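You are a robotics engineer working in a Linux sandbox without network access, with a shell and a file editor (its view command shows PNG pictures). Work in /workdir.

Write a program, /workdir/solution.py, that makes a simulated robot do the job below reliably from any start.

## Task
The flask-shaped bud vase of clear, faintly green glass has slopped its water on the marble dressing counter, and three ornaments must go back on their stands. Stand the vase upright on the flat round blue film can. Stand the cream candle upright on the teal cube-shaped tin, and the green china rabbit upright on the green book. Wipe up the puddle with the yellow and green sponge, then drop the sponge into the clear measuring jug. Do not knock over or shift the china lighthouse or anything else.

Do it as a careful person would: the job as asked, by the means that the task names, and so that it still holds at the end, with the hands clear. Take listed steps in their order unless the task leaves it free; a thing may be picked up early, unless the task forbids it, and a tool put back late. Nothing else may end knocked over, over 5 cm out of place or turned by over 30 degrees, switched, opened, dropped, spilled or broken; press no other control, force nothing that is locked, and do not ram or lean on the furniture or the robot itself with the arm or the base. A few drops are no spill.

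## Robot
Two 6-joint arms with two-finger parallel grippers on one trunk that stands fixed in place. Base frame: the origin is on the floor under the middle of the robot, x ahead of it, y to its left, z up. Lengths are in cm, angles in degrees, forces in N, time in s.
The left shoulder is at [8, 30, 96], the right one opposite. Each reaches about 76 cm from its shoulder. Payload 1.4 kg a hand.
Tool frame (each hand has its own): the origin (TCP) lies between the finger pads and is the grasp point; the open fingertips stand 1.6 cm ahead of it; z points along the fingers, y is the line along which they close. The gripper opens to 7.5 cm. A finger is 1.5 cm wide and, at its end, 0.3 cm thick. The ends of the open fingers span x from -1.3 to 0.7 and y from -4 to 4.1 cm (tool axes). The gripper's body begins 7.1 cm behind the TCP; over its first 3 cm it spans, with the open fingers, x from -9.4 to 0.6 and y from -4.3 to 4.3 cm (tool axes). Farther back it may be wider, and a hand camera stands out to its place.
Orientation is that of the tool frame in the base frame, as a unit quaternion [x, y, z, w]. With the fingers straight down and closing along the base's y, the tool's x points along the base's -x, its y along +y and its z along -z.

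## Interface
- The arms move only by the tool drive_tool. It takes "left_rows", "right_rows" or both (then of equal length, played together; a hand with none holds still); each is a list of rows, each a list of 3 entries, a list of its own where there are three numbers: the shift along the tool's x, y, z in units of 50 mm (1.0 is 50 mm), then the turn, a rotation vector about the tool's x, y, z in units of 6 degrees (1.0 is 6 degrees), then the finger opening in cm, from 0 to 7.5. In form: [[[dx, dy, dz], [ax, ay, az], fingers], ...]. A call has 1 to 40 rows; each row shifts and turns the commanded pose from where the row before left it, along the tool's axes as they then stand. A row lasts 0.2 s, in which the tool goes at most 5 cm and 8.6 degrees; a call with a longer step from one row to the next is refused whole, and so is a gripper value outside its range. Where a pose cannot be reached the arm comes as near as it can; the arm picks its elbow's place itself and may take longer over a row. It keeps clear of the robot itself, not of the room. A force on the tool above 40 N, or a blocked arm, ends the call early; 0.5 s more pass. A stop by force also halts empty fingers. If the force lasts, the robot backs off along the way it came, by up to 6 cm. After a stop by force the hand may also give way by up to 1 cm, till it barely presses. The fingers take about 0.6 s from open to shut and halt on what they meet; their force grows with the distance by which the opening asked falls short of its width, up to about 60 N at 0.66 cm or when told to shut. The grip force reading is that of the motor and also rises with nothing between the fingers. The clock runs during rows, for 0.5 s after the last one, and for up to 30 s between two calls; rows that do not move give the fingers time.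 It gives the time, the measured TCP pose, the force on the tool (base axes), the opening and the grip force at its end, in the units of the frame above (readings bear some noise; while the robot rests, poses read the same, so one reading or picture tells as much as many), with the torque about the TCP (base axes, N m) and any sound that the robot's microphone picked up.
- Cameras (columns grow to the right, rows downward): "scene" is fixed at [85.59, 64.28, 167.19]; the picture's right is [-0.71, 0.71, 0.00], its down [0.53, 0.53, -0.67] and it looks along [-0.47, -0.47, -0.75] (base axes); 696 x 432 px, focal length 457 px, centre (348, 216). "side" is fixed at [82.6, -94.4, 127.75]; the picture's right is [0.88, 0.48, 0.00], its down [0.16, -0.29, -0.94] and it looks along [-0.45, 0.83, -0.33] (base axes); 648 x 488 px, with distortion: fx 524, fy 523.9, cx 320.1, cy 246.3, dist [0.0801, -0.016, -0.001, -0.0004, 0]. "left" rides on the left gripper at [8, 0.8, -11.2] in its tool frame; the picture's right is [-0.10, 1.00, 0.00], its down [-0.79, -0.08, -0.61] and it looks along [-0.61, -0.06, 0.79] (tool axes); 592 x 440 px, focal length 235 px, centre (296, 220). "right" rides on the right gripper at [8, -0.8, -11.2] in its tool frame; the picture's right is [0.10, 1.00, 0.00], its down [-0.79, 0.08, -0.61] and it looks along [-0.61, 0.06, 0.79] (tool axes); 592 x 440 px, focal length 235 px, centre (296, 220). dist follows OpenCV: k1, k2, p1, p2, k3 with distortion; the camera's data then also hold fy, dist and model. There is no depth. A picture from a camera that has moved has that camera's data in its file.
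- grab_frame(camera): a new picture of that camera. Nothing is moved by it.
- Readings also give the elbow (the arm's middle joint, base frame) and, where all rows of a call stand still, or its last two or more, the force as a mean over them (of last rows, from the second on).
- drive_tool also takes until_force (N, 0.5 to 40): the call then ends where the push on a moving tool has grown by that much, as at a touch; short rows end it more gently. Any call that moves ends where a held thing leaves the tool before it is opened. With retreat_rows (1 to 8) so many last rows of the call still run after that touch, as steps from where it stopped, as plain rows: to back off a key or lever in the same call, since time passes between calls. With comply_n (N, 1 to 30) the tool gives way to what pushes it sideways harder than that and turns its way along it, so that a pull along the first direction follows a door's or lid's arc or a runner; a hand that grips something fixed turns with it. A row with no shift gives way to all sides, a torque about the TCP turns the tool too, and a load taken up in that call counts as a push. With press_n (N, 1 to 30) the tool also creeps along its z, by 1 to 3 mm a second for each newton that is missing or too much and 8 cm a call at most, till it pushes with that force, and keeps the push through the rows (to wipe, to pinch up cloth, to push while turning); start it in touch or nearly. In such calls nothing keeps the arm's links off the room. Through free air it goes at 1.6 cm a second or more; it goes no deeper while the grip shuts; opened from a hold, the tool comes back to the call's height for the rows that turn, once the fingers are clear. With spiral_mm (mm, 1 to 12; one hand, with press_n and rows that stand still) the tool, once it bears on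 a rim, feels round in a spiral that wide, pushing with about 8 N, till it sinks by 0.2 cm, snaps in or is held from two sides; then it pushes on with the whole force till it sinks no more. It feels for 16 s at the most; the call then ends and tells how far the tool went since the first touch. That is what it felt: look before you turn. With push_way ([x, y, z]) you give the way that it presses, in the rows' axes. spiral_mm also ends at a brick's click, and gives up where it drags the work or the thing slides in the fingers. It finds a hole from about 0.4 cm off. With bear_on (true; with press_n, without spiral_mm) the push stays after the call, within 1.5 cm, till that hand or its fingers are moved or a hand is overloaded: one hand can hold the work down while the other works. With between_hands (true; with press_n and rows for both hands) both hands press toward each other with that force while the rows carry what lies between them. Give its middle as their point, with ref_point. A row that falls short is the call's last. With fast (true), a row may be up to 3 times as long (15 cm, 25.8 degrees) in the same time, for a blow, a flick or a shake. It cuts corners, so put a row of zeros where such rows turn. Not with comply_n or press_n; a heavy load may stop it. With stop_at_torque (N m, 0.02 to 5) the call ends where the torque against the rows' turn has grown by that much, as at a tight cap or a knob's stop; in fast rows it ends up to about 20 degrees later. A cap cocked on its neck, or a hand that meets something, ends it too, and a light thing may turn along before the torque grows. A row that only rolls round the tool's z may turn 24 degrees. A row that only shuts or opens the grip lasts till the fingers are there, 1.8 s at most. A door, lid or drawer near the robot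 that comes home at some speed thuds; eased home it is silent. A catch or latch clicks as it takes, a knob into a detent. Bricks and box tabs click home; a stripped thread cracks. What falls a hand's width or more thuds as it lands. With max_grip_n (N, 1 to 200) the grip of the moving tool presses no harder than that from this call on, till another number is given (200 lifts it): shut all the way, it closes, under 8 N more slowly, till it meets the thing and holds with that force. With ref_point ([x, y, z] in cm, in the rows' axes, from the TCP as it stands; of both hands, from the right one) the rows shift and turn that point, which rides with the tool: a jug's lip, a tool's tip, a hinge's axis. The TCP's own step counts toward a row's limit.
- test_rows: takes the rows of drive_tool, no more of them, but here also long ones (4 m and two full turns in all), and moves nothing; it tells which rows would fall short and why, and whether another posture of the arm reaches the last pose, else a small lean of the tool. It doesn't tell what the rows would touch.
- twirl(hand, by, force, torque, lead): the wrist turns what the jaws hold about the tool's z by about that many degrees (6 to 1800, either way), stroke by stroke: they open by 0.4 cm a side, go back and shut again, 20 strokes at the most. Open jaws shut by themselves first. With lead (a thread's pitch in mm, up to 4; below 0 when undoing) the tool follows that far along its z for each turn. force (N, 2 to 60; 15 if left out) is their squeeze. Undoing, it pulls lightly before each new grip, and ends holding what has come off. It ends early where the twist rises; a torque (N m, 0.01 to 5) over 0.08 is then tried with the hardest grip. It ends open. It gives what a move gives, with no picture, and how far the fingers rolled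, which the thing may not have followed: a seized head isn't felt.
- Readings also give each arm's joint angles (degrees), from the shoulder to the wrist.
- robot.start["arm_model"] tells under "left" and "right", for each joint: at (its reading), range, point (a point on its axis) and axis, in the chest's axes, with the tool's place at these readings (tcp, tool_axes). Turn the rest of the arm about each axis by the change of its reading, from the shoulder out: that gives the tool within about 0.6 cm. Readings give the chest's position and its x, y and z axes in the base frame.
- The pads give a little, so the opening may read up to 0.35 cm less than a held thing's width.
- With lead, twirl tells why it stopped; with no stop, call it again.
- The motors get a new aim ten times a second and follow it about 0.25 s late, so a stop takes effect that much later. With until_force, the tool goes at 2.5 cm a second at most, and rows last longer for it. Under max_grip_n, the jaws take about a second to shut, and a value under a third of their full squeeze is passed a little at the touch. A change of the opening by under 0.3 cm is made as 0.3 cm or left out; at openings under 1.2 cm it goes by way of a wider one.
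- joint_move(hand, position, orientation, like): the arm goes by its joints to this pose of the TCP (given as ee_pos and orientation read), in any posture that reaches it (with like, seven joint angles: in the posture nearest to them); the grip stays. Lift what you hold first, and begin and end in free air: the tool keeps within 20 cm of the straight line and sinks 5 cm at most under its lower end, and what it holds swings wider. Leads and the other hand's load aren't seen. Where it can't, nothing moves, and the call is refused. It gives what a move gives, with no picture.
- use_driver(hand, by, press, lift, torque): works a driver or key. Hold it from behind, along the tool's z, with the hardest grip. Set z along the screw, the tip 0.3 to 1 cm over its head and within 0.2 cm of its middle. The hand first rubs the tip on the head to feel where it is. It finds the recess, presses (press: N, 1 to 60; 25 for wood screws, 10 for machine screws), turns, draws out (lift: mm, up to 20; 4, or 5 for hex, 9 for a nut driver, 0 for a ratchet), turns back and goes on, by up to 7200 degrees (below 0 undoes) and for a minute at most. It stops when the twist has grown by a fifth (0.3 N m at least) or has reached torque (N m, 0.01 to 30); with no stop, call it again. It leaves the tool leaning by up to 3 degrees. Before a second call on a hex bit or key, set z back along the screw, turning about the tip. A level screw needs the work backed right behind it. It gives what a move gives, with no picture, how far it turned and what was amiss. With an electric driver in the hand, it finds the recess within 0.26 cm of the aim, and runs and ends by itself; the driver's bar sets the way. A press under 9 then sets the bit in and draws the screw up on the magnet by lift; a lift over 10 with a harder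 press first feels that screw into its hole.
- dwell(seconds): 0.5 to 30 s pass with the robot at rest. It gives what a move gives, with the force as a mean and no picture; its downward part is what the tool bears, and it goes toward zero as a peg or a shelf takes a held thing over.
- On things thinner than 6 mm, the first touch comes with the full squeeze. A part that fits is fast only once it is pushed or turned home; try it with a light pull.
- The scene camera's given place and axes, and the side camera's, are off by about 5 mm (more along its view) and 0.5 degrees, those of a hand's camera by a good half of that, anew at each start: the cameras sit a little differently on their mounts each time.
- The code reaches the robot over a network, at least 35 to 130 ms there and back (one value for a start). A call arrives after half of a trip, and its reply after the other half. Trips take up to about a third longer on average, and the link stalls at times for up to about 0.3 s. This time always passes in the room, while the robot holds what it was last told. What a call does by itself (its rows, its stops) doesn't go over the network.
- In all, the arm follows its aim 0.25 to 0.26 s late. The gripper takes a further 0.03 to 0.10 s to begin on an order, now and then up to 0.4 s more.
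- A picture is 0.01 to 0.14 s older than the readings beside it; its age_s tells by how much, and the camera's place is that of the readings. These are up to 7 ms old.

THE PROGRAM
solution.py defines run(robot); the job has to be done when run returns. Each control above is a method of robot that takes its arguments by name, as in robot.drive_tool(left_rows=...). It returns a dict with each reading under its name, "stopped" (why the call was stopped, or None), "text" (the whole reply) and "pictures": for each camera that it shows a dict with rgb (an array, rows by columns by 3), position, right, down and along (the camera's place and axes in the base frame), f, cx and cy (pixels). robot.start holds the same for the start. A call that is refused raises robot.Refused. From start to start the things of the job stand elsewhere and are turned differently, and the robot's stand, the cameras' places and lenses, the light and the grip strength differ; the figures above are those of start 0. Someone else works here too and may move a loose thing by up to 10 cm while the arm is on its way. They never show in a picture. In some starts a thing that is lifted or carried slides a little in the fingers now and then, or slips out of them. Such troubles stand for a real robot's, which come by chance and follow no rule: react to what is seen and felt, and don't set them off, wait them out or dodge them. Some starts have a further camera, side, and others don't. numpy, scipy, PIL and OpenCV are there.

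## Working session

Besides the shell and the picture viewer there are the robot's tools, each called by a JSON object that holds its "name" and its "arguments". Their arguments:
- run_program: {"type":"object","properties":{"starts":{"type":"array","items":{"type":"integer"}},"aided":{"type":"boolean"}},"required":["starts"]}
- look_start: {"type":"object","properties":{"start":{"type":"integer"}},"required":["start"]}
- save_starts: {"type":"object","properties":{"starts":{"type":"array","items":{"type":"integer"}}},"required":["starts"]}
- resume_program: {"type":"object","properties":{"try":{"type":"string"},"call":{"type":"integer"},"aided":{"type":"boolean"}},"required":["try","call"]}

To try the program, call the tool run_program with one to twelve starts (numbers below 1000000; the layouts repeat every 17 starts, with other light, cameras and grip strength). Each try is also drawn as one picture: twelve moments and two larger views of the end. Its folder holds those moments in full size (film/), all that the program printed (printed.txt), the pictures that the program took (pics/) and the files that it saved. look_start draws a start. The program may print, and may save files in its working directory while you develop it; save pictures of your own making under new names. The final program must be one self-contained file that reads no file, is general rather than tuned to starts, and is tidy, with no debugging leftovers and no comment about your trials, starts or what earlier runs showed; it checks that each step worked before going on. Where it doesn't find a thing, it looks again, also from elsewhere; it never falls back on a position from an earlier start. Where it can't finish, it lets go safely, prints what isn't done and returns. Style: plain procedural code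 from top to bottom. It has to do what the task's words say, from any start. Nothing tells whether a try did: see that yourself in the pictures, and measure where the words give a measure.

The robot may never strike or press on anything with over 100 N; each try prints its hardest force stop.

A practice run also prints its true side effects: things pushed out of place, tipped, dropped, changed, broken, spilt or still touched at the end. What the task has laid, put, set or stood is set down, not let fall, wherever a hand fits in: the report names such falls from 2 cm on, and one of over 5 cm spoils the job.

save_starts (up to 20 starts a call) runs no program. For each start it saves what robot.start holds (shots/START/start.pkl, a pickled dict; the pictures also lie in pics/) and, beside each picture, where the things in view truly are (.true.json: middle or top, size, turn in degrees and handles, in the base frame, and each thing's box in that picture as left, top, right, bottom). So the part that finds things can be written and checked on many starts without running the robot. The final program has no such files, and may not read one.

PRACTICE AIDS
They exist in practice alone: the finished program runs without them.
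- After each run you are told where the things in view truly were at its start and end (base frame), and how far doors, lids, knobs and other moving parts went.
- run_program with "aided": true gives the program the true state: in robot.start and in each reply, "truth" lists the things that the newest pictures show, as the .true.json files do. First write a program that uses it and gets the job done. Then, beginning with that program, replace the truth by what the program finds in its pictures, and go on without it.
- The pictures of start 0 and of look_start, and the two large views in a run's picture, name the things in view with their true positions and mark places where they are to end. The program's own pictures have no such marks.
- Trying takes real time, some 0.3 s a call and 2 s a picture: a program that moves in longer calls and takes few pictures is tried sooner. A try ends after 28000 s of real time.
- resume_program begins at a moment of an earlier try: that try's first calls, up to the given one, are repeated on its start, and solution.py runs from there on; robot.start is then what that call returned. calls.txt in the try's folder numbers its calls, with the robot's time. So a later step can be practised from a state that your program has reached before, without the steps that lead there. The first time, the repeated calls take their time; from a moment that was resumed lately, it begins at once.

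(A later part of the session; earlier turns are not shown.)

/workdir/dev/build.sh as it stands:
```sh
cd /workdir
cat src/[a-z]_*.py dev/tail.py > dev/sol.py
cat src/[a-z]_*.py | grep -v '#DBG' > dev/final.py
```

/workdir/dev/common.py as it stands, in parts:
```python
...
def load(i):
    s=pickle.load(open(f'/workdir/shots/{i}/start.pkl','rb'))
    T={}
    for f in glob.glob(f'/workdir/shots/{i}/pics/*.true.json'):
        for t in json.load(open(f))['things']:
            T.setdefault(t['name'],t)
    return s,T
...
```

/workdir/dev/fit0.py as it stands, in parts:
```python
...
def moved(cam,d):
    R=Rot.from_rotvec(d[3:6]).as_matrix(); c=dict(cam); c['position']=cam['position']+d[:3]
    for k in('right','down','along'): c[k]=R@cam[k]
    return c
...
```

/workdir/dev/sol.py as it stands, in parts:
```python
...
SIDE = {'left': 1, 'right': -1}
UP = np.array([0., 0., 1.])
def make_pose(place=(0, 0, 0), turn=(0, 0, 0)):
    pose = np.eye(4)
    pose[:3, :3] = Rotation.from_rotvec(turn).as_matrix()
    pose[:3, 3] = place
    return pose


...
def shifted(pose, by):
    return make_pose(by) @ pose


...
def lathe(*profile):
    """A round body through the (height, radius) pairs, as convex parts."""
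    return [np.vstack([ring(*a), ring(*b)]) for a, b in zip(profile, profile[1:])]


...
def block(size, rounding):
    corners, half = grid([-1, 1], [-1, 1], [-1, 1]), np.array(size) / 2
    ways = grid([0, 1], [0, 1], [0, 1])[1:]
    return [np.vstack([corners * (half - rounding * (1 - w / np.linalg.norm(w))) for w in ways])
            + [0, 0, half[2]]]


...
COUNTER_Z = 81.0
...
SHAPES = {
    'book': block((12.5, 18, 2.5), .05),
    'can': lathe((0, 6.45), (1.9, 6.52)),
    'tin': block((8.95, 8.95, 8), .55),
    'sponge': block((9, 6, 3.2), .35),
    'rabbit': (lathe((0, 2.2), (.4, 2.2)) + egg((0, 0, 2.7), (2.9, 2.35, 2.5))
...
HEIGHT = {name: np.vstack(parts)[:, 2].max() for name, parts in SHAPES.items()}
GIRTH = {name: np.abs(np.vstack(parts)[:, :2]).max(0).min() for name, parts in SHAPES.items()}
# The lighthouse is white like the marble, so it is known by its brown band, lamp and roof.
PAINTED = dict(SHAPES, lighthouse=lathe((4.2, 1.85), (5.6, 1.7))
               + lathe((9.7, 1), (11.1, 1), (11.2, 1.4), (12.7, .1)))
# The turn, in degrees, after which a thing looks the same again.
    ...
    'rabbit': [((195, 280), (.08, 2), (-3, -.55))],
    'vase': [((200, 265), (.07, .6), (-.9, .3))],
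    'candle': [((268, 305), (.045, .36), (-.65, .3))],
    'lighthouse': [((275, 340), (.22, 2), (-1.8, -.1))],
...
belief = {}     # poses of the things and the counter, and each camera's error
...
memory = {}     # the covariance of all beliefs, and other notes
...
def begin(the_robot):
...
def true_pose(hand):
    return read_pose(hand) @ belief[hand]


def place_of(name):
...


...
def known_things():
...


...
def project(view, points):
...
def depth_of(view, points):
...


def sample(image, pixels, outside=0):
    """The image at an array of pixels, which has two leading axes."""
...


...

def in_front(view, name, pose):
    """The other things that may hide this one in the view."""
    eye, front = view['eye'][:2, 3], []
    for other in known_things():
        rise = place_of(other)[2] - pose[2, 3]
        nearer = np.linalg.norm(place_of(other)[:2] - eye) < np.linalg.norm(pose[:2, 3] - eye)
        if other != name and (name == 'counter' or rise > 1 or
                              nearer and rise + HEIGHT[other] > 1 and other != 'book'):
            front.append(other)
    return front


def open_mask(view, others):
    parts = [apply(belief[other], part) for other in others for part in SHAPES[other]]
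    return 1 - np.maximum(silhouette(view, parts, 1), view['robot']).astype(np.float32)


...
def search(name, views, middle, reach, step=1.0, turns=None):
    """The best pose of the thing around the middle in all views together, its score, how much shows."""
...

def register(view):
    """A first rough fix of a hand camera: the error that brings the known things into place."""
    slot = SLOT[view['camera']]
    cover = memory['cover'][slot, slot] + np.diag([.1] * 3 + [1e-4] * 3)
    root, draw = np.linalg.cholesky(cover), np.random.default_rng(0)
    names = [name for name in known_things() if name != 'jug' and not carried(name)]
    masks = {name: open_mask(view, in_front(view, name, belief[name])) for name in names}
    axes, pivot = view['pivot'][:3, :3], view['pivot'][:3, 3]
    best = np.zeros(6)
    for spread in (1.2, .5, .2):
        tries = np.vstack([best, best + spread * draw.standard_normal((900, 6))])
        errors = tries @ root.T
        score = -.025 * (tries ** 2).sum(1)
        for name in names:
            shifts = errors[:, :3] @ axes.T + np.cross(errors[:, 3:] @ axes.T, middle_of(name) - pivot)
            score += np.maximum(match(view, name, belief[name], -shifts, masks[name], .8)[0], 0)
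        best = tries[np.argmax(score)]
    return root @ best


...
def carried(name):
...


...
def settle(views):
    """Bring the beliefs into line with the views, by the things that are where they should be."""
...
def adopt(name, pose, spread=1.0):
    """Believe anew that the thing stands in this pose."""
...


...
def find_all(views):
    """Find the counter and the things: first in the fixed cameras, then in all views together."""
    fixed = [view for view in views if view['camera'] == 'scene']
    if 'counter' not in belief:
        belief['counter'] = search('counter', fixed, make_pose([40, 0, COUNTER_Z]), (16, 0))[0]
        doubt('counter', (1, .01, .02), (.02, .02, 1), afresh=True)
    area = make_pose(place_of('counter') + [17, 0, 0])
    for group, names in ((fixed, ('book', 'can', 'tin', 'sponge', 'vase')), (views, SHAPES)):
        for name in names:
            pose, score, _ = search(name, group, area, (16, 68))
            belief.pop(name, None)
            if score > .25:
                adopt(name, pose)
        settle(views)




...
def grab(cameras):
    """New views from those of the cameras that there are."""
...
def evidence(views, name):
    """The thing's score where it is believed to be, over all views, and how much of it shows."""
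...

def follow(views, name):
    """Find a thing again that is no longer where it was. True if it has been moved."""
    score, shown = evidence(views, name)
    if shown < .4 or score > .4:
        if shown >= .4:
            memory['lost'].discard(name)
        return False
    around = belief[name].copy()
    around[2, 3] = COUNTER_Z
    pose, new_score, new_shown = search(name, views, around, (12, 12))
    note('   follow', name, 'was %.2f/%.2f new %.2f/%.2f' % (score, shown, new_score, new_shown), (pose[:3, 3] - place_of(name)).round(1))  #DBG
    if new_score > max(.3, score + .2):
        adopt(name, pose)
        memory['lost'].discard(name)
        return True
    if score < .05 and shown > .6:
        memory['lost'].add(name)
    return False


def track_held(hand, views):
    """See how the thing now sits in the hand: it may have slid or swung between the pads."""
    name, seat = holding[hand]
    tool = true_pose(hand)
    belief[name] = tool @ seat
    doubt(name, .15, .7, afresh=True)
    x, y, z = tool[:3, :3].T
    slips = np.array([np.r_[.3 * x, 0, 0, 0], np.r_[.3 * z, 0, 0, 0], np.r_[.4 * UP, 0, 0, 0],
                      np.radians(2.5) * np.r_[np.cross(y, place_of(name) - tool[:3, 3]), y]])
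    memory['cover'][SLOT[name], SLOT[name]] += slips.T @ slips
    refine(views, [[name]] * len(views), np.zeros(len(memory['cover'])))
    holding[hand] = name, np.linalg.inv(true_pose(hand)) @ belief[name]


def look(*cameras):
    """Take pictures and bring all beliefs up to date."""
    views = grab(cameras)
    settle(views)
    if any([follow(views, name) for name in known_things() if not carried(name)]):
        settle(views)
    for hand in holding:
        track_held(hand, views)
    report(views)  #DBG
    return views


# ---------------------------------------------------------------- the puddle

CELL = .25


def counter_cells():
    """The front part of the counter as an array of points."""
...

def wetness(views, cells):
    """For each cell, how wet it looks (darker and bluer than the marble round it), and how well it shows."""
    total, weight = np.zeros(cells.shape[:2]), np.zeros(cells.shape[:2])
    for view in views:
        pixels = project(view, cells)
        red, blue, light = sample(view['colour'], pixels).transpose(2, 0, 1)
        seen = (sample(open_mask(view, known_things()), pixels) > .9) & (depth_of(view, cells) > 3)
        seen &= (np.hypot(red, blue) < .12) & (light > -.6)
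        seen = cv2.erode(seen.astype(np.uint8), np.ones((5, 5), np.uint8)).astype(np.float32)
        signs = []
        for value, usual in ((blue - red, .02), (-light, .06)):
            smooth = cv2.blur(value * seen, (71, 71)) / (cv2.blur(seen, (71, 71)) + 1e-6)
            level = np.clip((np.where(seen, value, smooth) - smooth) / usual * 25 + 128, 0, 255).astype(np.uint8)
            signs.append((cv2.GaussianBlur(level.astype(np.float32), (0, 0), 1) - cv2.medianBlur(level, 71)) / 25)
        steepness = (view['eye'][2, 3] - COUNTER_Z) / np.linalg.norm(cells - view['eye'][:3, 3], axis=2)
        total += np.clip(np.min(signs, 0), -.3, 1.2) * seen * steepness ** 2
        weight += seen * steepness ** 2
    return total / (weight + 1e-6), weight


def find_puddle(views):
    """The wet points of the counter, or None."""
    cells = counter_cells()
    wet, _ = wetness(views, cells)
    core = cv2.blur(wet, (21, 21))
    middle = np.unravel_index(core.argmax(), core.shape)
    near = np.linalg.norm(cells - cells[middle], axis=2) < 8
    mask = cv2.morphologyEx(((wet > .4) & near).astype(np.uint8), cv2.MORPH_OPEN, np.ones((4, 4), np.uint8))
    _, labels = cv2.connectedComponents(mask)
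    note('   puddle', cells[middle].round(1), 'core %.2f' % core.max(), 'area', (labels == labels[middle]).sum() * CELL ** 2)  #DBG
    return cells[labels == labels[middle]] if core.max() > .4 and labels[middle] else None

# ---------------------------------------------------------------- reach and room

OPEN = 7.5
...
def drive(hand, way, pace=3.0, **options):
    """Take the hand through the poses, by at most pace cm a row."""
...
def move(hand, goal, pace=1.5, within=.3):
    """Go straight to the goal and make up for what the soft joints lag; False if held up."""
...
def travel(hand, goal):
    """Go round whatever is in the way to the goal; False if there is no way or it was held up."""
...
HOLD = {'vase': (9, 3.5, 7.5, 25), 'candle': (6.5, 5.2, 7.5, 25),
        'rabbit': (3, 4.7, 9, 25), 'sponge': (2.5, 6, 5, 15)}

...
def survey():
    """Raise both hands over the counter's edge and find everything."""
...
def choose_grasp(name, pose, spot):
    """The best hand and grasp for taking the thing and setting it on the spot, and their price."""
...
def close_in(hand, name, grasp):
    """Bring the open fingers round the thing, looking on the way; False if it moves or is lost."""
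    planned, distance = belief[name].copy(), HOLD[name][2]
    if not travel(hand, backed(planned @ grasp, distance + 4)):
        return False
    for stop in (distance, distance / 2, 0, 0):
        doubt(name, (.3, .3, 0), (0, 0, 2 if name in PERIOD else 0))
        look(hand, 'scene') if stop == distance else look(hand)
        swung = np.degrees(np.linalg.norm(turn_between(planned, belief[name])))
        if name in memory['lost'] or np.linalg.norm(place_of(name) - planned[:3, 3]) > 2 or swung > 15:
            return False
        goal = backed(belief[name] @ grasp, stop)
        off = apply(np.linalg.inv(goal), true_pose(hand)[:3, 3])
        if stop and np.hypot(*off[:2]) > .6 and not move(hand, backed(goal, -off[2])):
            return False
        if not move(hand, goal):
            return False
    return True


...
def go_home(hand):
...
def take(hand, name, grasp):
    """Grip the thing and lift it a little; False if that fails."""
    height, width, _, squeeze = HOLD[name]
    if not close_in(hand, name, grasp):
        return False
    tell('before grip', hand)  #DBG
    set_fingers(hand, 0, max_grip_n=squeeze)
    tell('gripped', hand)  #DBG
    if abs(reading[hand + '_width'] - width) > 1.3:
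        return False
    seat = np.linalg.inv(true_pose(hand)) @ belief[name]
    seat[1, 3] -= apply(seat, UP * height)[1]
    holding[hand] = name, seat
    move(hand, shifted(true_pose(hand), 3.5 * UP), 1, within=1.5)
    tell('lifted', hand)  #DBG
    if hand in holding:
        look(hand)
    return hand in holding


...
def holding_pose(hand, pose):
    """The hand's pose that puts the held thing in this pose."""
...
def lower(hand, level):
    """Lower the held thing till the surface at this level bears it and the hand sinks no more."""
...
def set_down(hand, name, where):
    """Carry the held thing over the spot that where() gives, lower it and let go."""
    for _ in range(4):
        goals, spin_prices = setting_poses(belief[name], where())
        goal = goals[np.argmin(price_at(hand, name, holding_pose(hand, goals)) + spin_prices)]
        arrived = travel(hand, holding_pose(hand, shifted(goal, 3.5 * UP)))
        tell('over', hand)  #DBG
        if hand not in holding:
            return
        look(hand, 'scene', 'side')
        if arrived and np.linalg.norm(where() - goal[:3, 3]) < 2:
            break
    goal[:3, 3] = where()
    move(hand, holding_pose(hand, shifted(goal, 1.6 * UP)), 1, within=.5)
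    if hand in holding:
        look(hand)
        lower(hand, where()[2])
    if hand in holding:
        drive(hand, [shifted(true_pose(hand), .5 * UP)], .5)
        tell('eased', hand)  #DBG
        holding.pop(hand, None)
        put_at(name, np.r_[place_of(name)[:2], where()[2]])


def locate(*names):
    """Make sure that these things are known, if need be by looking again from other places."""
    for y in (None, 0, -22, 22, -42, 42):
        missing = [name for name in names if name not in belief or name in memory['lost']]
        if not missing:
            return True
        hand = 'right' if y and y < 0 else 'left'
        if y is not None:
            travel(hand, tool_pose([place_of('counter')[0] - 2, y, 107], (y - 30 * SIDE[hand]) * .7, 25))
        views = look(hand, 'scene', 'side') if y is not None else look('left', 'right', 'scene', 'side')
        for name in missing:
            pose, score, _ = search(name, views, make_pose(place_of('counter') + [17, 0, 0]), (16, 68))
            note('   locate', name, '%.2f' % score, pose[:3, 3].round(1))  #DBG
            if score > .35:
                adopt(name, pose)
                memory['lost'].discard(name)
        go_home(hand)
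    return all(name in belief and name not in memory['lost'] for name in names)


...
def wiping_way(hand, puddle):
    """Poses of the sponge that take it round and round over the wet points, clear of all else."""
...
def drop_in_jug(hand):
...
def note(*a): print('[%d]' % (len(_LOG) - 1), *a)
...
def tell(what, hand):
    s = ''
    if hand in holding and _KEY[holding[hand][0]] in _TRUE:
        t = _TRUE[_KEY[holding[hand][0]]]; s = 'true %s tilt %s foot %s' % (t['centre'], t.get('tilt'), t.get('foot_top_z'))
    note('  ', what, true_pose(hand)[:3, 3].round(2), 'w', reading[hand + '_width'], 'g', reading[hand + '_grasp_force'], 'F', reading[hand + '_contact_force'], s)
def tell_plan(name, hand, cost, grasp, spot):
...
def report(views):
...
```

View /workdir/view/a.png

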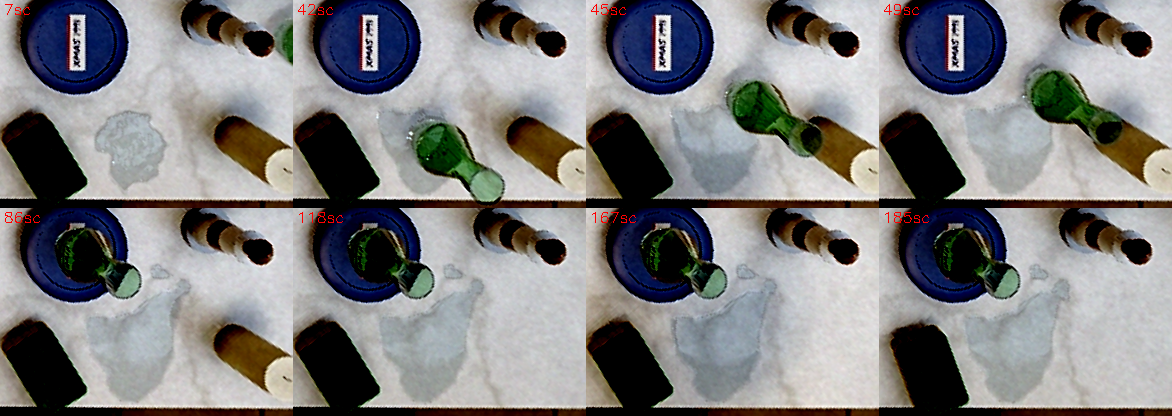

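```bash
cd /workdir; python3 - <<'E'
p='/workdir/src/a_shapes.py'; s=open(p).read()
s=s.replace("""# The lighthouse is white like the marble, so it is known by its brown band, lamp and roof.
PAINTED = dict(SHAPES, lighthouse=lathe((4.2, 1.85), (5.6, 1.7))
               + lathe((9.7, 1), (11.1, 1), (11.2, 1.4), (12.7, .1)))""","""# The book is known by its cover, and the white lighthouse by its brown band, lamp and roof.
PAINTED = dict(SHAPES, book=[block((12.5, 18, .25), .05)[0] + [0, 0, 2.25]],
               lighthouse=lathe((4.2, 1.85), (5.6, 1.7)) + lathe((9.7, 1), (11.1, 1), (11.2, 1.4), (12.7, .1)))
GREEN = ('book', 'sponge', 'rabbit', 'vase')
GLASS = ('vase', 'jug')""")
s=s.replace("'vase': [((200, 265), (.07, .6), (-.9, .3))]","'vase': [((200, 268), (.07, .6), (-1.1, .3))]").replace("'candle': [((268, 305), (.045, .36), (-.65, .3))]","'candle': [((268, 309), (.045, .36), (-.85, .3))]")
open(p,'w').write(s)

p='/workdir/src/b_see.py'; s=open(p).read()
i=s.index('def in_front('); j=s.index('def open_mask')
s=s[:i]+'''def hiding(view, name, pose):
    """The other things that may hide this one in the view, or that it can't be told from."""
    eye, others = view['eye'][:2, 3], []
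    for other in known_things():
        rise = place_of(other)[2] - pose[2, 3]
        nearer = np.linalg.norm(place_of(other)[:2] - eye) < np.linalg.norm(pose[:2, 3] - eye)
        in_front = name == 'counter' or rise > 1 or nearer and rise + HEIGHT[other] > 1 and other != 'book'
        alike = name in GLASS and other not in GLASS or name in GREEN and other in GREEN
        if other != name and other not in memory['lost'] and (in_front or alike):
            others.append(other)
    return others


'''+s[j:]
s=s.replace("in_front(view, name,","hiding(view, name,")
i=s.index('def follow('); j=s.index('def track_held')
s=s[:i]+'''def search_counter(name, views):
    return search(name, views, make_pose(place_of('counter') + [17, 0, 0]), (16, 68))


def follow(views, name):
    """Find a thing again that is no longer where it was. True if it has been moved."""
    score, shown = evidence(views, name)
    if shown < .5 and name not in memory['lost']:
        return False
    if score > .45 and shown >= .5:
        memory['lost'].discard(name)
        return False
    levels = {COUNTER_Z: 12, place_of(name)[2]: 4} if place_of(name)[2] > COUNTER_Z + 1 else {COUNTER_Z: 12}
    pose, best, _ = max((search(name, views, make_pose([*place_of(name)[:2], z]), (reach, reach))
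                         for z, reach in levels.items()), key=lambda found: found[1])
    if best < .5 and score < .25:
        far_pose, far_best, _ = search_counter(name, views)
        if far_best > best + .15:
            pose, best = far_pose, far_best
    note('   follow', name, 'was %.2f/%.2f new %.2f' % (score, shown, best), (pose[:3, 3] - place_of(name)).round(1))  #DBG
    if best > (.3 if name in memory['lost'] else max(.35, score + .2)):
        adopt(name, pose)
        memory['lost'].discard(name)
        return True
    if score < .05 and shown > .8:
        memory['lost'].add(name)
    return False


'''+s[j:]
i=s.index('def look('); j=s.index('# ---------------------------------------------------------------- the puddle')
s=s[:i]+'''def look(*cameras):
    """Take pictures and bring the beliefs up to date."""
    views = grab(cameras)
    settle(views)
    if len(views) > 1 and any([follow(views, name) for name in known_things() if not carried(name)]):
        settle(views)
    for hand in holding:
        track_held(hand, views)
    report(views)  #DBG
    return views


def look_round(*hands):
    return look(*hands, 'scene', 'side')


'''+s[j:]
i=s.index('def wetness(')
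s=s[:i]+'''def wetness(views, cells):
    """For each cell, how wet it looks: 1 is as much darker and bluer than dry marble as water is."""
    total, weight = np.zeros(cells.shape[:2]), np.zeros(cells.shape[:2])
    for view in views:
        pixels = project(view, cells)
        red, blue, light = sample(view['colour'], pixels).transpose(2, 0, 1)
        seen = (sample(open_mask(view, known_things()), pixels) > .9) & (depth_of(view, cells) > 3)
        seen &= (np.hypot(red, blue) < .12) & (light > -.6)
        seen = cv2.erode(seen.astype(np.uint8), np.ones((5, 5), np.uint8)).astype(np.float32)
        signs = cv2.GaussianBlur(np.dstack([(blue - red) / .02, -light / .06]), (0, 0), 1)
        dry = seen
        for _ in range(4):
            marble = (cv2.GaussianBlur(signs * dry[..., None], (0, 0), 18)
                      / (cv2.GaussianBlur(dry, (0, 0), 18)[..., None] + 1e-6))
            wet = (signs - marble).min(2)
            dry = seen * np.clip(1.3 - 3 * wet, .01, 1) * (np.abs(signs - marble).max(2) < 3)
        shaded = (signs - marble).max(2) > 3
        steepness = (view['eye'][2, 3] - COUNTER_Z) / np.linalg.norm(cells - view['eye'][:3, 3], axis=2)
        total += np.clip(wet, -.3, 1.2) * seen * ~shaded * steepness ** 2
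        weight += seen * steepness ** 2
    return total / (weight + 1e-6), weight


def find_puddle(views):
    """The wet points of the counter, or None."""
    cells = counter_cells()
    wet, _ = wetness(views, cells)
    core = cv2.blur(wet, (21, 21))
    middle = np.unravel_index(core.argmax(), core.shape)
    mask = cv2.morphologyEx((wet > .4).astype(np.uint8), cv2.MORPH_OPEN, np.ones((4, 4), np.uint8))
    _, labels = cv2.connectedComponents(mask)
    note('   puddle', cells[middle].round(1), 'core %.2f' % core.max(), 'area', (labels == labels[middle]).sum() * CELL ** 2)  #DBG
    return cells[labels == labels[middle]] if core.max() > .4 and labels[middle] else None
'''
s=s.replace("""    area = make_pose(place_of('counter') + [17, 0, 0])
""","").replace("search(name, group, area, (16, 68))","search_counter(name, group)")
# move search_counter before find_all
blk=s[s.index('def search_counter'):s.index('def follow(')]
s=s.replace(blk,'').replace('def register(view):',blk+'def register(view):')
open(p,'w').write(s)

p='/workdir/src/d_job.py'; s=open(p).read()
s=s.replace("look(hand, 'scene', 'side')","look_round(hand)").replace("look('left', 'right', 'scene', 'side')","look_round(*SIDE)")
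s=s.replace("pose, score, _ = search(name, views, make_pose(place_of('counter') + [17, 0, 0]), (16, 68))","pose, score, _ = search_counter(name, views)")
s=s.replace("'sponge': (2.5, 6, 5, 15)}","'sponge': (2.5, 4.2, 5, 10)}").replace("- width) > 1.3:","- width) > 1.6:")
s=s.replace("        look(hand, 'scene') if stop == distance else look(hand)\n","""        if stop == distance or evidence(look(hand), name)[0] < .35:
            look_round(hand)
""")
open(p,'w').write(s)
E
cat > dev/exp.py <<'E'

def _run(the_robot):
    begin(the_robot); survey(); hand='left'
    puddle = find_puddle(look_round(*SIDE))
    cost, hand, grasp = choose_grasp('sponge', belief['sponge'], puddle.mean(0))
    tell_plan('sponge', hand, cost, grasp, None)
    home = belief['sponge'].copy()
    if not take(hand, 'sponge', grasp): return
    way = wiping_way(hand, puddle)
    def inspect():
        travel(hand, holding_pose(hand, shifted(way[0], [4, 3, 9])))
        look_round(*SIDE); tell('inspect', hand)
    inspect()
    for part in (way[:13], way[13:25], way[25:]):
        travel(hand, holding_pose(hand, shifted(part[0], 2 * UP)))
        lower(hand, COUNTER_Z)
        for piece in (part[1:5], part[5:9], part[9:]):
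            tool = true_pose(hand)
            drive(hand, [shifted(tool, (pose[:3, 3] - place_of('sponge')) * [1, 1, 0]) for pose in piece], 1.0, press_n=3, push_way=(-tool[2, :3]).tolist())
            tell('wiped', hand)
        look(hand)
        move(hand, shifted(true_pose(hand), 4 * UP), 1, within=1.5)
        inspect()
    drop_in_jug(hand); go_home(hand); look_round(*SIDE)
E
sed -i "s/s = 'true %s tilt %s foot %s' % (t\['centre'\], t.get('tilt'), t.get('foot_top_z'))/s = 'true %s tilt %s foot %s' % (t['centre'], t.get('tilt'), t.get('foot_top_z', t.get('top_z')))/" dev/tail.py
sh dev/build.sh; cat dev/sol.py dev/exp.py > solution.py; cd dev; python3 t_pud.py 2>&1 | grep -v PLAN | head -12
```

```text
[-1]    puddle [49.8  8.7 81. ] core 0.72 area 57.4375
[-1]    wipe cost 3.6 [50.9  9.5 81. ] radius 4.9
[-1]    drop [ 0. 85.] price 14.5 girth 3.4
0.36453866958618164
(array([56.25274404,  4.        , 81.        ]), np.float64(2.3290507619182894)) 2.511230230331421
[-1]    puddle [50.4  8.7 81. ] core 0.73 area 55.625
[-1]    puddle [40.   9.2 81. ] core 0.83 area 49.5625
[-1]    puddle [50.1  4.3 81. ] core 0.94 area 56.1875
[-1]    puddle [45.9  8.7 81. ] core 0.81 area 51.4375
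[-1]    puddle [40.7  9.  81. ] core 0.75 area 51.0
```

{"name": "run_program", "arguments": {"starts": [1], "aided": true}}

```text
start 1: the program ran to its end; ended at 140 s after 111 calls; force stops 0; side effects: none; picture: runs/008_start1/film.png
truly, at the start (base frame, cm): green glass bud vase middle [62.8, 2.9, 87.5], turned 178.0 degrees; film can middle [64.0, 22.4, 82.0], turned -86.0 degrees; pillar candle middle [47.4, -9.1, 86.0], turned -34.0 degrees; tea tin middle [62.4, -24.4, 85.0], turned -19.0 degrees; china rabbit middle [50.5, -22.8, 86.0], turned 142.0 degrees; book middle [52.7, -42.3, 82.3], turned 152.0 degrees; sponge middle [49.0, 28.6, 82.7]; measuring jug middle [56.4, 49.3, 88.3], turned 32.0 degrees; china lighthouse middle [59.3, -11.1, 87.3], turned 136.0 degrees; photo scanner scan key middle [75.0, -21.0, 86.4], slid to -0.0 (shut 0.0, open 0.4); mounted photo middle [75.5, -36.0, 81.1], turned -93.0 degrees; penlight battery middle [77.0, 29.8, 82.1], turned 0.0 degrees; penlight battery middle [77.0, 33.8, 82.1], turned 0.0 degrees; battery tray middle [77.0, 36.0, 81.6], turned -90.0 degrees; penlight battery middle [77.0, 37.8, 82.1], turned 0.0 degrees; penny coin middle [58.0, 64.0, 81.5], turned -78.0 degrees
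truly, at the end (base frame, cm): green glass bud vase middle [62.8, 2.9, 87.5], turned 178.0 degrees; film can middle [64.0, 22.4, 82.0], turned -86.0 degrees; pillar candle middle [47.4, -9.1, 86.0], turned -34.0 degrees; tea tin middle [62.4, -24.4, 85.0], turned -19.0 degrees; china rabbit middle [50.5, -22.8, 86.0], turned 142.0 degrees; book middle [52.7, -42.3, 82.3], turned 152.0 degrees; sponge middle [55.7, 48.8, 86.1]; measuring jug middle [56.5, 49.3, 88.3], turned 32.0 degrees; china lighthouse middle [59.3, -11.1, 87.3], turned 136.0 degrees
truly, parts that move: photo scanner scan key slides from 0 (shut) to 4 (open) mm: -0 at the start, -0 to -0 on the way, -0 at the end; keepsakes top drawer slides from 0 (shut) to 360 (open) mm: 0 at the start, 0 to 0 on the way, 0 at the end

calls 112 cpu 36 sim 139.7
```

```bash
cd /workdir/dev; awk '/PLAN sponge/{c++} c==1' ../runs/008_start1/notes.txt | grep -v "lower\|travel" | cut -c1-165; python3 t_rect.py 008_start1 scle $(grep "look leriscsi" ../runs/008_start1/notes.txt | cut -d']' -f1 | tr -d '[' | tail -5 | tr '\n' ' ') > /dev/null
```

```text
[11] PLAN sponge left cost 6.2 heading 54 tilt 21 
[15]   look lescsi  book:0.8 can:0.9 tin:0.9 spon:0.9 rabb:0.6 vase:0.9 cand:0.5 ligh:0.6 jug:0.7 | [-0.3 -0.3  0.3] [ 6.4 -2.9 -0.6]
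[19]   look le  can:0.8 spon:1.0 | [-0.2 -0.6  0.4] [ 6.3 -2.9 -1.4]
[22]   look le  can:0.8 spon:1.0 | [-0.1 -0.7  0.3] [ 6.3 -3.  -1.1]
[24]   look le  can:0.8 spon:1.0 | [-0.2 -0.8  0.1] [ 5.9 -3.  -1. ]
[25]    before grip [49.14 27.85 83.28] w 7.5 g 0.1 F [0.8, -0.1, 2.8] 
[26]    gripped [49.11 27.81 83.17] w 4.6 g 6.6 F [-0.2, -0.6, 1.7] 
[27]    lifted [48.83 27.84 85.27] w 4.32 g 5.9 F [-5.2, 0.6, -2.4] true [48.5, 28.8, 84.4] tilt None foot 86.2
[28]   look le  can:0.8 spon:0.9[,0.5,-0.4,-0.3] | [-0.1 -0.9  0.1] [ 5.7 -3.1 -1. ] lean 2
[28]    wipe cost 2.3 [51.3  9.  81. ] radius 4.6
[33]    follow lighthouse was 0.37/3.00 new 0.16 [ 0.   0.3 -0. ]
[33]   look leriscsi  book:0.9 can:0.7[,0.9,0.1,-0.1] tin:0.9 spon:0.9[,0.8,0.2,-0.2] rabb:0.5 vase:0.9 cand:0.7 ligh:0.4 jug:0.6 | [-3.  -0.6 -1.6] [ 3.2 -6.9 -0.6]
[33]    inspect [56.44 11.63 95.89] w 4.04 g 6.1 F [1.4, 0.2, 1.1] true [56.6, 11.4, 94.5] tilt None foot 96.4
[43]    wiped [50.69  9.16 84.8 ] w 4.1 g 10.0 F [1.3, -1.8, 11.9] true [49.0, 9.4, 82.6] tilt None foot 84.3
[44]    wiped [50.25  8.78 84.93] w 4.08 g 7.6 F [-5.2, 5.0, 7.4] true [49.0, 9.4, 82.6] tilt None foot 84.3
[45]    wiped [50.85  8.67 84.76] w 4.08 g 7.7 F [-5.8, 2.2, 8.9] true [49.0, 9.1, 82.6] tilt None foot 84.4
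[46]   look le  can:0.8[,1.,,0.1,-0.1] tin:1.0 spon:0.9[0.3,0.4,0.,] cand:1.0 | [-0.4 -0.5 -0.3] [ 0.6 -5.4  0.5] lean 5
[55]    follow candle was 0.34/1.99 new 0.29 [-0.3  0.   0. ]
[55]    follow lighthouse was 0.09/3.27 new 0.10 [-11.3  -5.7  -0. ]
[55]   look leriscsi  book:0.9 can:0.4[,1.1,0.1,-0.1] tin:0.6 spon:0.3[-3.9,1.6,-6.9] rabb:0.5 vase:0.9 cand:0.4 ligh:0.1 jug:0.6 | [-0.6 -0.2 -0.2] [ 0.7 -5.5 -0.2]
[55]    inspect [53.36 13.16 90.95] w 4.04 g 7.3 F [5.6, -1.5, -2.3] true [57.2, 11.3, 97.6] tilt None foot 99.8
[66]    wiped [52.34 10.33 83.03] w 4.08 g 8.4 F [7.9, -0.7, 6.3] true [52.9, 9.8, 82.6] tilt None foot 84.3
[67]    wiped [49.19  8.33 83.11] w 4.08 g 8.4 F [-5.5, 6.8, 6.4] true [49.5, 8.0, 82.6] tilt None foot 84.3
[68]    wiped [51.32  7.62 83.22] w 4.08 g 7.7 F [-7.7, 2.3, 7.5] true [50.9, 7.0, 82.6] tilt None foot 84.5
[69]   look le  can:0.9[,1.1,0.1,-0.1] tin:1.0 spon:0.9[0.3,0.3,0.1] cand:1.0 | [-0.1 -0.5 -0.2] [ 0.8 -5.3  1.2] lean 1
[75]   look leriscsi  book:0.9 can:0.8[,1.1,0.,-0.,] tin:0.9 spon:0.9[,0.6,0.4,-0.3] rabb:0.6 vase:0.9 cand:0.8 ligh:0.6 jug:0.5 | [ 0.1 -0.4 -0.1] [ 0.9 -5.1  1.3] 
[75]    inspect [50.65  7.8  86.34] w 4.04 g 6.5 F [8.0, -3.6, 0.1] true [50.9, 7.3, 84.9] tilt None foot 87.1
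[82]    wiped [51.33 10.16 82.83] w 4.06 g 7.7 F [7.8, -2.4, 3.6] true [52.7, 9.6, 82.7] tilt None foot 84.4
[83]    wiped [48.69  8.7  82.71] w 4.08 g 7.6 F [-5.0, 5.0, 5.5] true [49.9, 8.3, 82.6] tilt None foot 84.3
[84]    wiped [49.37  8.79 82.72] w 4.08 g 8.8 F [-0.5, 0.3, 7.4] true [50.1, 8.2, 82.6] tilt None foot 84.4
[85]   look le  can:0.9[,1.2,0.,-0.,] tin:1.0 spon:0.9[,0.4,0.4,-0.1] cand:1.0 ligh:1.0 | [-0.5 -0.5 -0.4] [ 0.9 -5.2  1.1] lean 1
[95]   look leriscsi  book:0.9 can:0.9[,1.2,0.,-0.,] tin:0.9 spon:0.8[,0.8,0.3,-0.1] rabb:0.5 vase:0.9 cand:0.7 ligh:0.5 jug:0.5 | [-1.1 -0.6 -0.6] [ 0.8 -5.1  1.4] 
[95]    inspect [55.64 11.76 94.37] w 4.04 g 6.3 F [-3.0, -0.2, 1.3] true [56.0, 11.3, 93.2] tilt None foot 95.2
[95]    drop [-10.  90.] price 17.1 girth 4.1
[99]    follow jug was 0.34/1.58 new 0.54 [ 1.6  0.3 -0. ]
[99]   look lescsi  book:0.8 can:0.8[,1.1,-0.1,-0.,] tin:0.9 spon:0.8[1.8,0.1,0.,] rabb:0.7 vase:1.0 cand:0.6 ligh:0.6 jug:0.4 | [-2.   0.1  0. ] [ 0.6 -5.6  1.4] le
[101]    dropping [55.21 50.04 98.76] w 4.04 g 6.2 F [0.6, 0.5, 2.1] true [55.2, 49.7, 99.0] tilt None foot 103.9
[104]   look lescsi  book:0.8 can:0.9[,1.1,-0.1,-0.,] tin:0.9 spon:0.7[1.9,0.2,0.1] rabb:0.7 vase:0.9 cand:0.6 ligh:0.6 jug:0.6[,1.6,1.,-0.,] | [-2.   0.2  0.2] [ 0.
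[111]   look leriscsi  book:0.9 can:0.9[,1.2,-0.1,-0.,] tin:0.9 rabb:0.6 vase:0.9 cand:0.7 ligh:0.5 jug:0.7[,1.5,1.,-0.,] NO-sponge | [-0.7  1.5 -0.1] [-0.9 -5.4  1.
```

View /workdir/view/a.png

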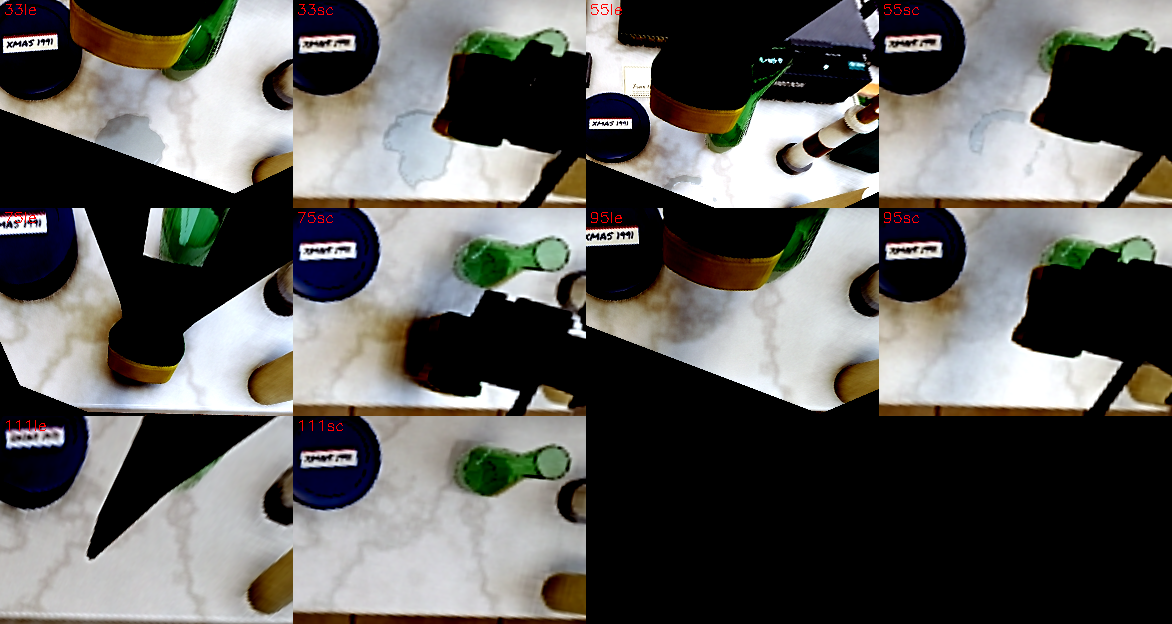

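```bash
cd /workdir/dev; cat > raw.py <<'E'
import pickle,sys,numpy as np
from scipy.spatial.transform import Rotation as R
log=pickle.load(open(f'/workdir/runs/{sys.argv[1]}/log.pkl','rb')); h=sys.argv[2]; name=sys.argv[5]
Rm=np.eye(3)
for k,(n,a,r) in enumerate(log[:int(sys.argv[4])+1]):
    s=''
    if n=='drive_tool' and h+'_rows' in a:
        rows=np.array([x[0]+x[1] for x in a[h+'_rows']]); M=Rm.copy(); d=np.zeros(3)
        for x in rows: d+=M@x[:3]*5; M=M@R.from_rotvec(np.radians(x[3:]*6)).as_matrix()
        s=f"rows{len(rows)} cmd{d.round(1)} turn{np.degrees(R.from_matrix(M@Rm.T).as_rotvec()).round(0)} {[x for x in a if 'rows' not in x]} -> {r[h+'_ee_pos']} J{np.round(r[h+'_joint angles']).astype(int)[[0,1,3,4,5,6]]} t{r['time']} "+' '.join(l[:150] for l in r['text'].split('\n') if ':' not in l[:24] and 'allow' not in l)
    if n=='grab_frame':
        if a['camera']!=h: continue
        s='cam %s'%r['pictures'][h]['position']
    if h+'_orientation' in r: Rm=R.from_quat(r[h+'_orientation']).as_matrix()
    if k>=int(sys.argv[3]): print(k,s,[t['centre'] for t in r.get('truth',[]) if name in t['name']])
E
python3 raw.py 008_start1 left 28 58 sponge | cut -c1-330
```

```text
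28 cam [41.94 18.88 93.77] [[48.5, 28.8, 84.4]]
29 rows20 cmd[  6.7 -15.3   7.5] turn[ -1.   1. -70.] [] -> [54.25, 13.01, 93.55] J[22 60 24 80 98  7] t43.0 left hand out of reach, approached as far as the arm can: row 20 (row 20: the arm can't take that pose from this posture; short by 0.6 cm and 2.0 degr [[56.6, 11.4, 95.3]]
30 cam [ 43.47  15.23 101.78] [[56.6, 11.4, 95.2]]
34 rows16 cmd[-6.2 -2.5 -9.3] turn[-1.  7. -2.] [] -> [47.64, 10.94, 84.25] J[26 47 69 54 96 10] t49.5  [[48.1, 10.0, 83.1]]
35 rows3 cmd[-0.  -0.  -1.2] turn[-0. -0. -0.] [] -> [48.1, 10.69, 83.77] J[26 48 68 53 96 10] t50.6  [[48.7, 9.6, 82.8]]
36 rows3 cmd[ 0.  -0.  -1.2] turn[-0. -0. -0.] [] -> [48.27, 10.62, 83.37] J[26 48 69 52 96 10] t51.8  [[48.9, 9.5, 82.7]]
37 rows2 cmd[-0.   0.  -1.2] turn[ 0.  0. -0.] [] -> [48.36, 10.59, 83.05] J[26 48 70 51 96 10] t52.8  [[48.9, 9.5, 82.6]]
38 rows2 cmd[-0.   0.  -0.9] turn[0. 0. 0.] [] -> [48.44, 10.54, 82.79] J[26 48 70 50 96 10] t53.8  [[49.0, 9.5, 82.6]]
39 rows2 cmd[-0.   0.  -0.7] turn[0. 0. 0.] [] -> [48.49, 10.5, 82.71] J[26 48 71 49 96 10] t54.8  [[49.0, 9.4, 82.6]]
40 rows1 cmd[ 0.  -0.  -0.6] turn[-0.  0. -0.] [] -> [48.53, 10.48, 82.58] J[26 48 71 49 96 10] t55.5  [[49.1, 9.4, 82.6]]
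41 rows1 cmd[-0.   0.  -0.6] turn[0. 0. 0.] [] -> [48.55, 10.44, 82.52] J[26 48 71 48 96 10] t56.3  [[49.1, 9.4, 82.6]]
42 rows1 cmd[-0.  -0.  -0.6] turn[-0.  0.  0.] [] -> [48.58, 10.45, 82.44] J[26 48 72 48 96  9] t57.1  [[49.1, 9.4, 82.6]]
43 rows4 cmd[-1.   0.6 -0. ] turn[-0.  0. -0.] ['press_n', 'push_way'] -> [48.44, 10.57, 82.54] J[26 46 75 45 96  9] t58.4  [[49.0, 9.4, 82.6]]
44 rows5 cmd[-1.4 -1.5 -0. ] turn[ 0.  0. -0.] ['press_n', 'push_way'] -> [48.04, 10.2, 82.63] J[27 45 77 44 98 11] t60.0  [[49.0, 9.4, 82.6]]
45 rows7 cmd[2.4 0.3 0. ] turn[-0.  0.  0.] ['press_n', 'push_way'] -> [48.51, 10.15, 82.63] J[27 50 68 51 97 10] t62.0  [[49.0, 9.1, 82.6]]
46 cam [38.61 12.77 91.95] [[49.0, 9.1, 82.6]]
47 rows4 cmd[0. 0. 4.] turn[0. 0. 0.] [] -> [48.62, 10.02, 84.07] J[26 50 64 55 96 10] t63.9  [[49.2, 8.9, 83.1]]
48 rows3 cmd[-0.1  0.1  2.6] turn[ 1. -1.  0.] [] -> [48.23, 10.24, 85.66] J[26 49 62 59 96 10] t65.0  [[48.8, 9.2, 84.5]]
49 rows16 cmd[6.2 2.4 6. ] turn[-3.  2.  1.] [] -> [52.98, 13.47, 91.91] J[20 61 25 82 92  4] t69.3 left hand out of reach, approached as far as the arm can: row 16 (row 16: the arm can't take that pose from this posture; short by 1.7 cm and 2.0 degr [[55.6, 12.0, 93.6]]
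50 rows2 cmd[ 1.5 -0.8 -0.3] turn[0. 2. 0.] [] -> [52.92, 13.51, 90.65] J[20 66 18 86 92  4] t70.1 left hand out of reach, approached as far as the arm can: row 1 (row 1: joint 4 at its end (1 is at the shoulder); short by 0.7 cm and 1.0 degrees) [[56.5, 11.6, 94.5]]
51 rows2 cmd[ 1.6 -0.8  1. ] turn[-0.  0.  0.] [] -> [52.85, 13.54, 90.61] J[20 66 18 86 92  4] t70.8 left hand out of reach, approached as far as the arm can: row 1 (row 1: joint 4 at its end (1 is at the shoulder); short by 1.1 cm and 0.0 degrees) [[57.0, 11.4, 96.6]]
52 cam [ 43.47  16.54 100.27] [[57.0, 11.4, 96.7]]
56 rows12 cmd[-0.1 -2.9 -6.1] turn[-1. -1.  1.] [] -> [52.3, 11.06, 86.33] J[22 59 42 68 93  8] t76.8  [[49.7, 11.7, 82.7]]
57 rows2 cmd[ 0.5 -0.4 -1.8] turn[-1. -0. -0.] [] -> [54.07, 9.88, 84.48] J[23 62 40 64 92  9] t77.9  [[54.4, 9.2, 83.5]]
58 rows1 cmd[-1.3  0.8  0. ] turn[ 1.  3. -0.] [] -> [53.18, 10.38, 83.77] J[22 61 44 63 92  8] t78.7  [[53.6, 9.4, 82.8]]
```

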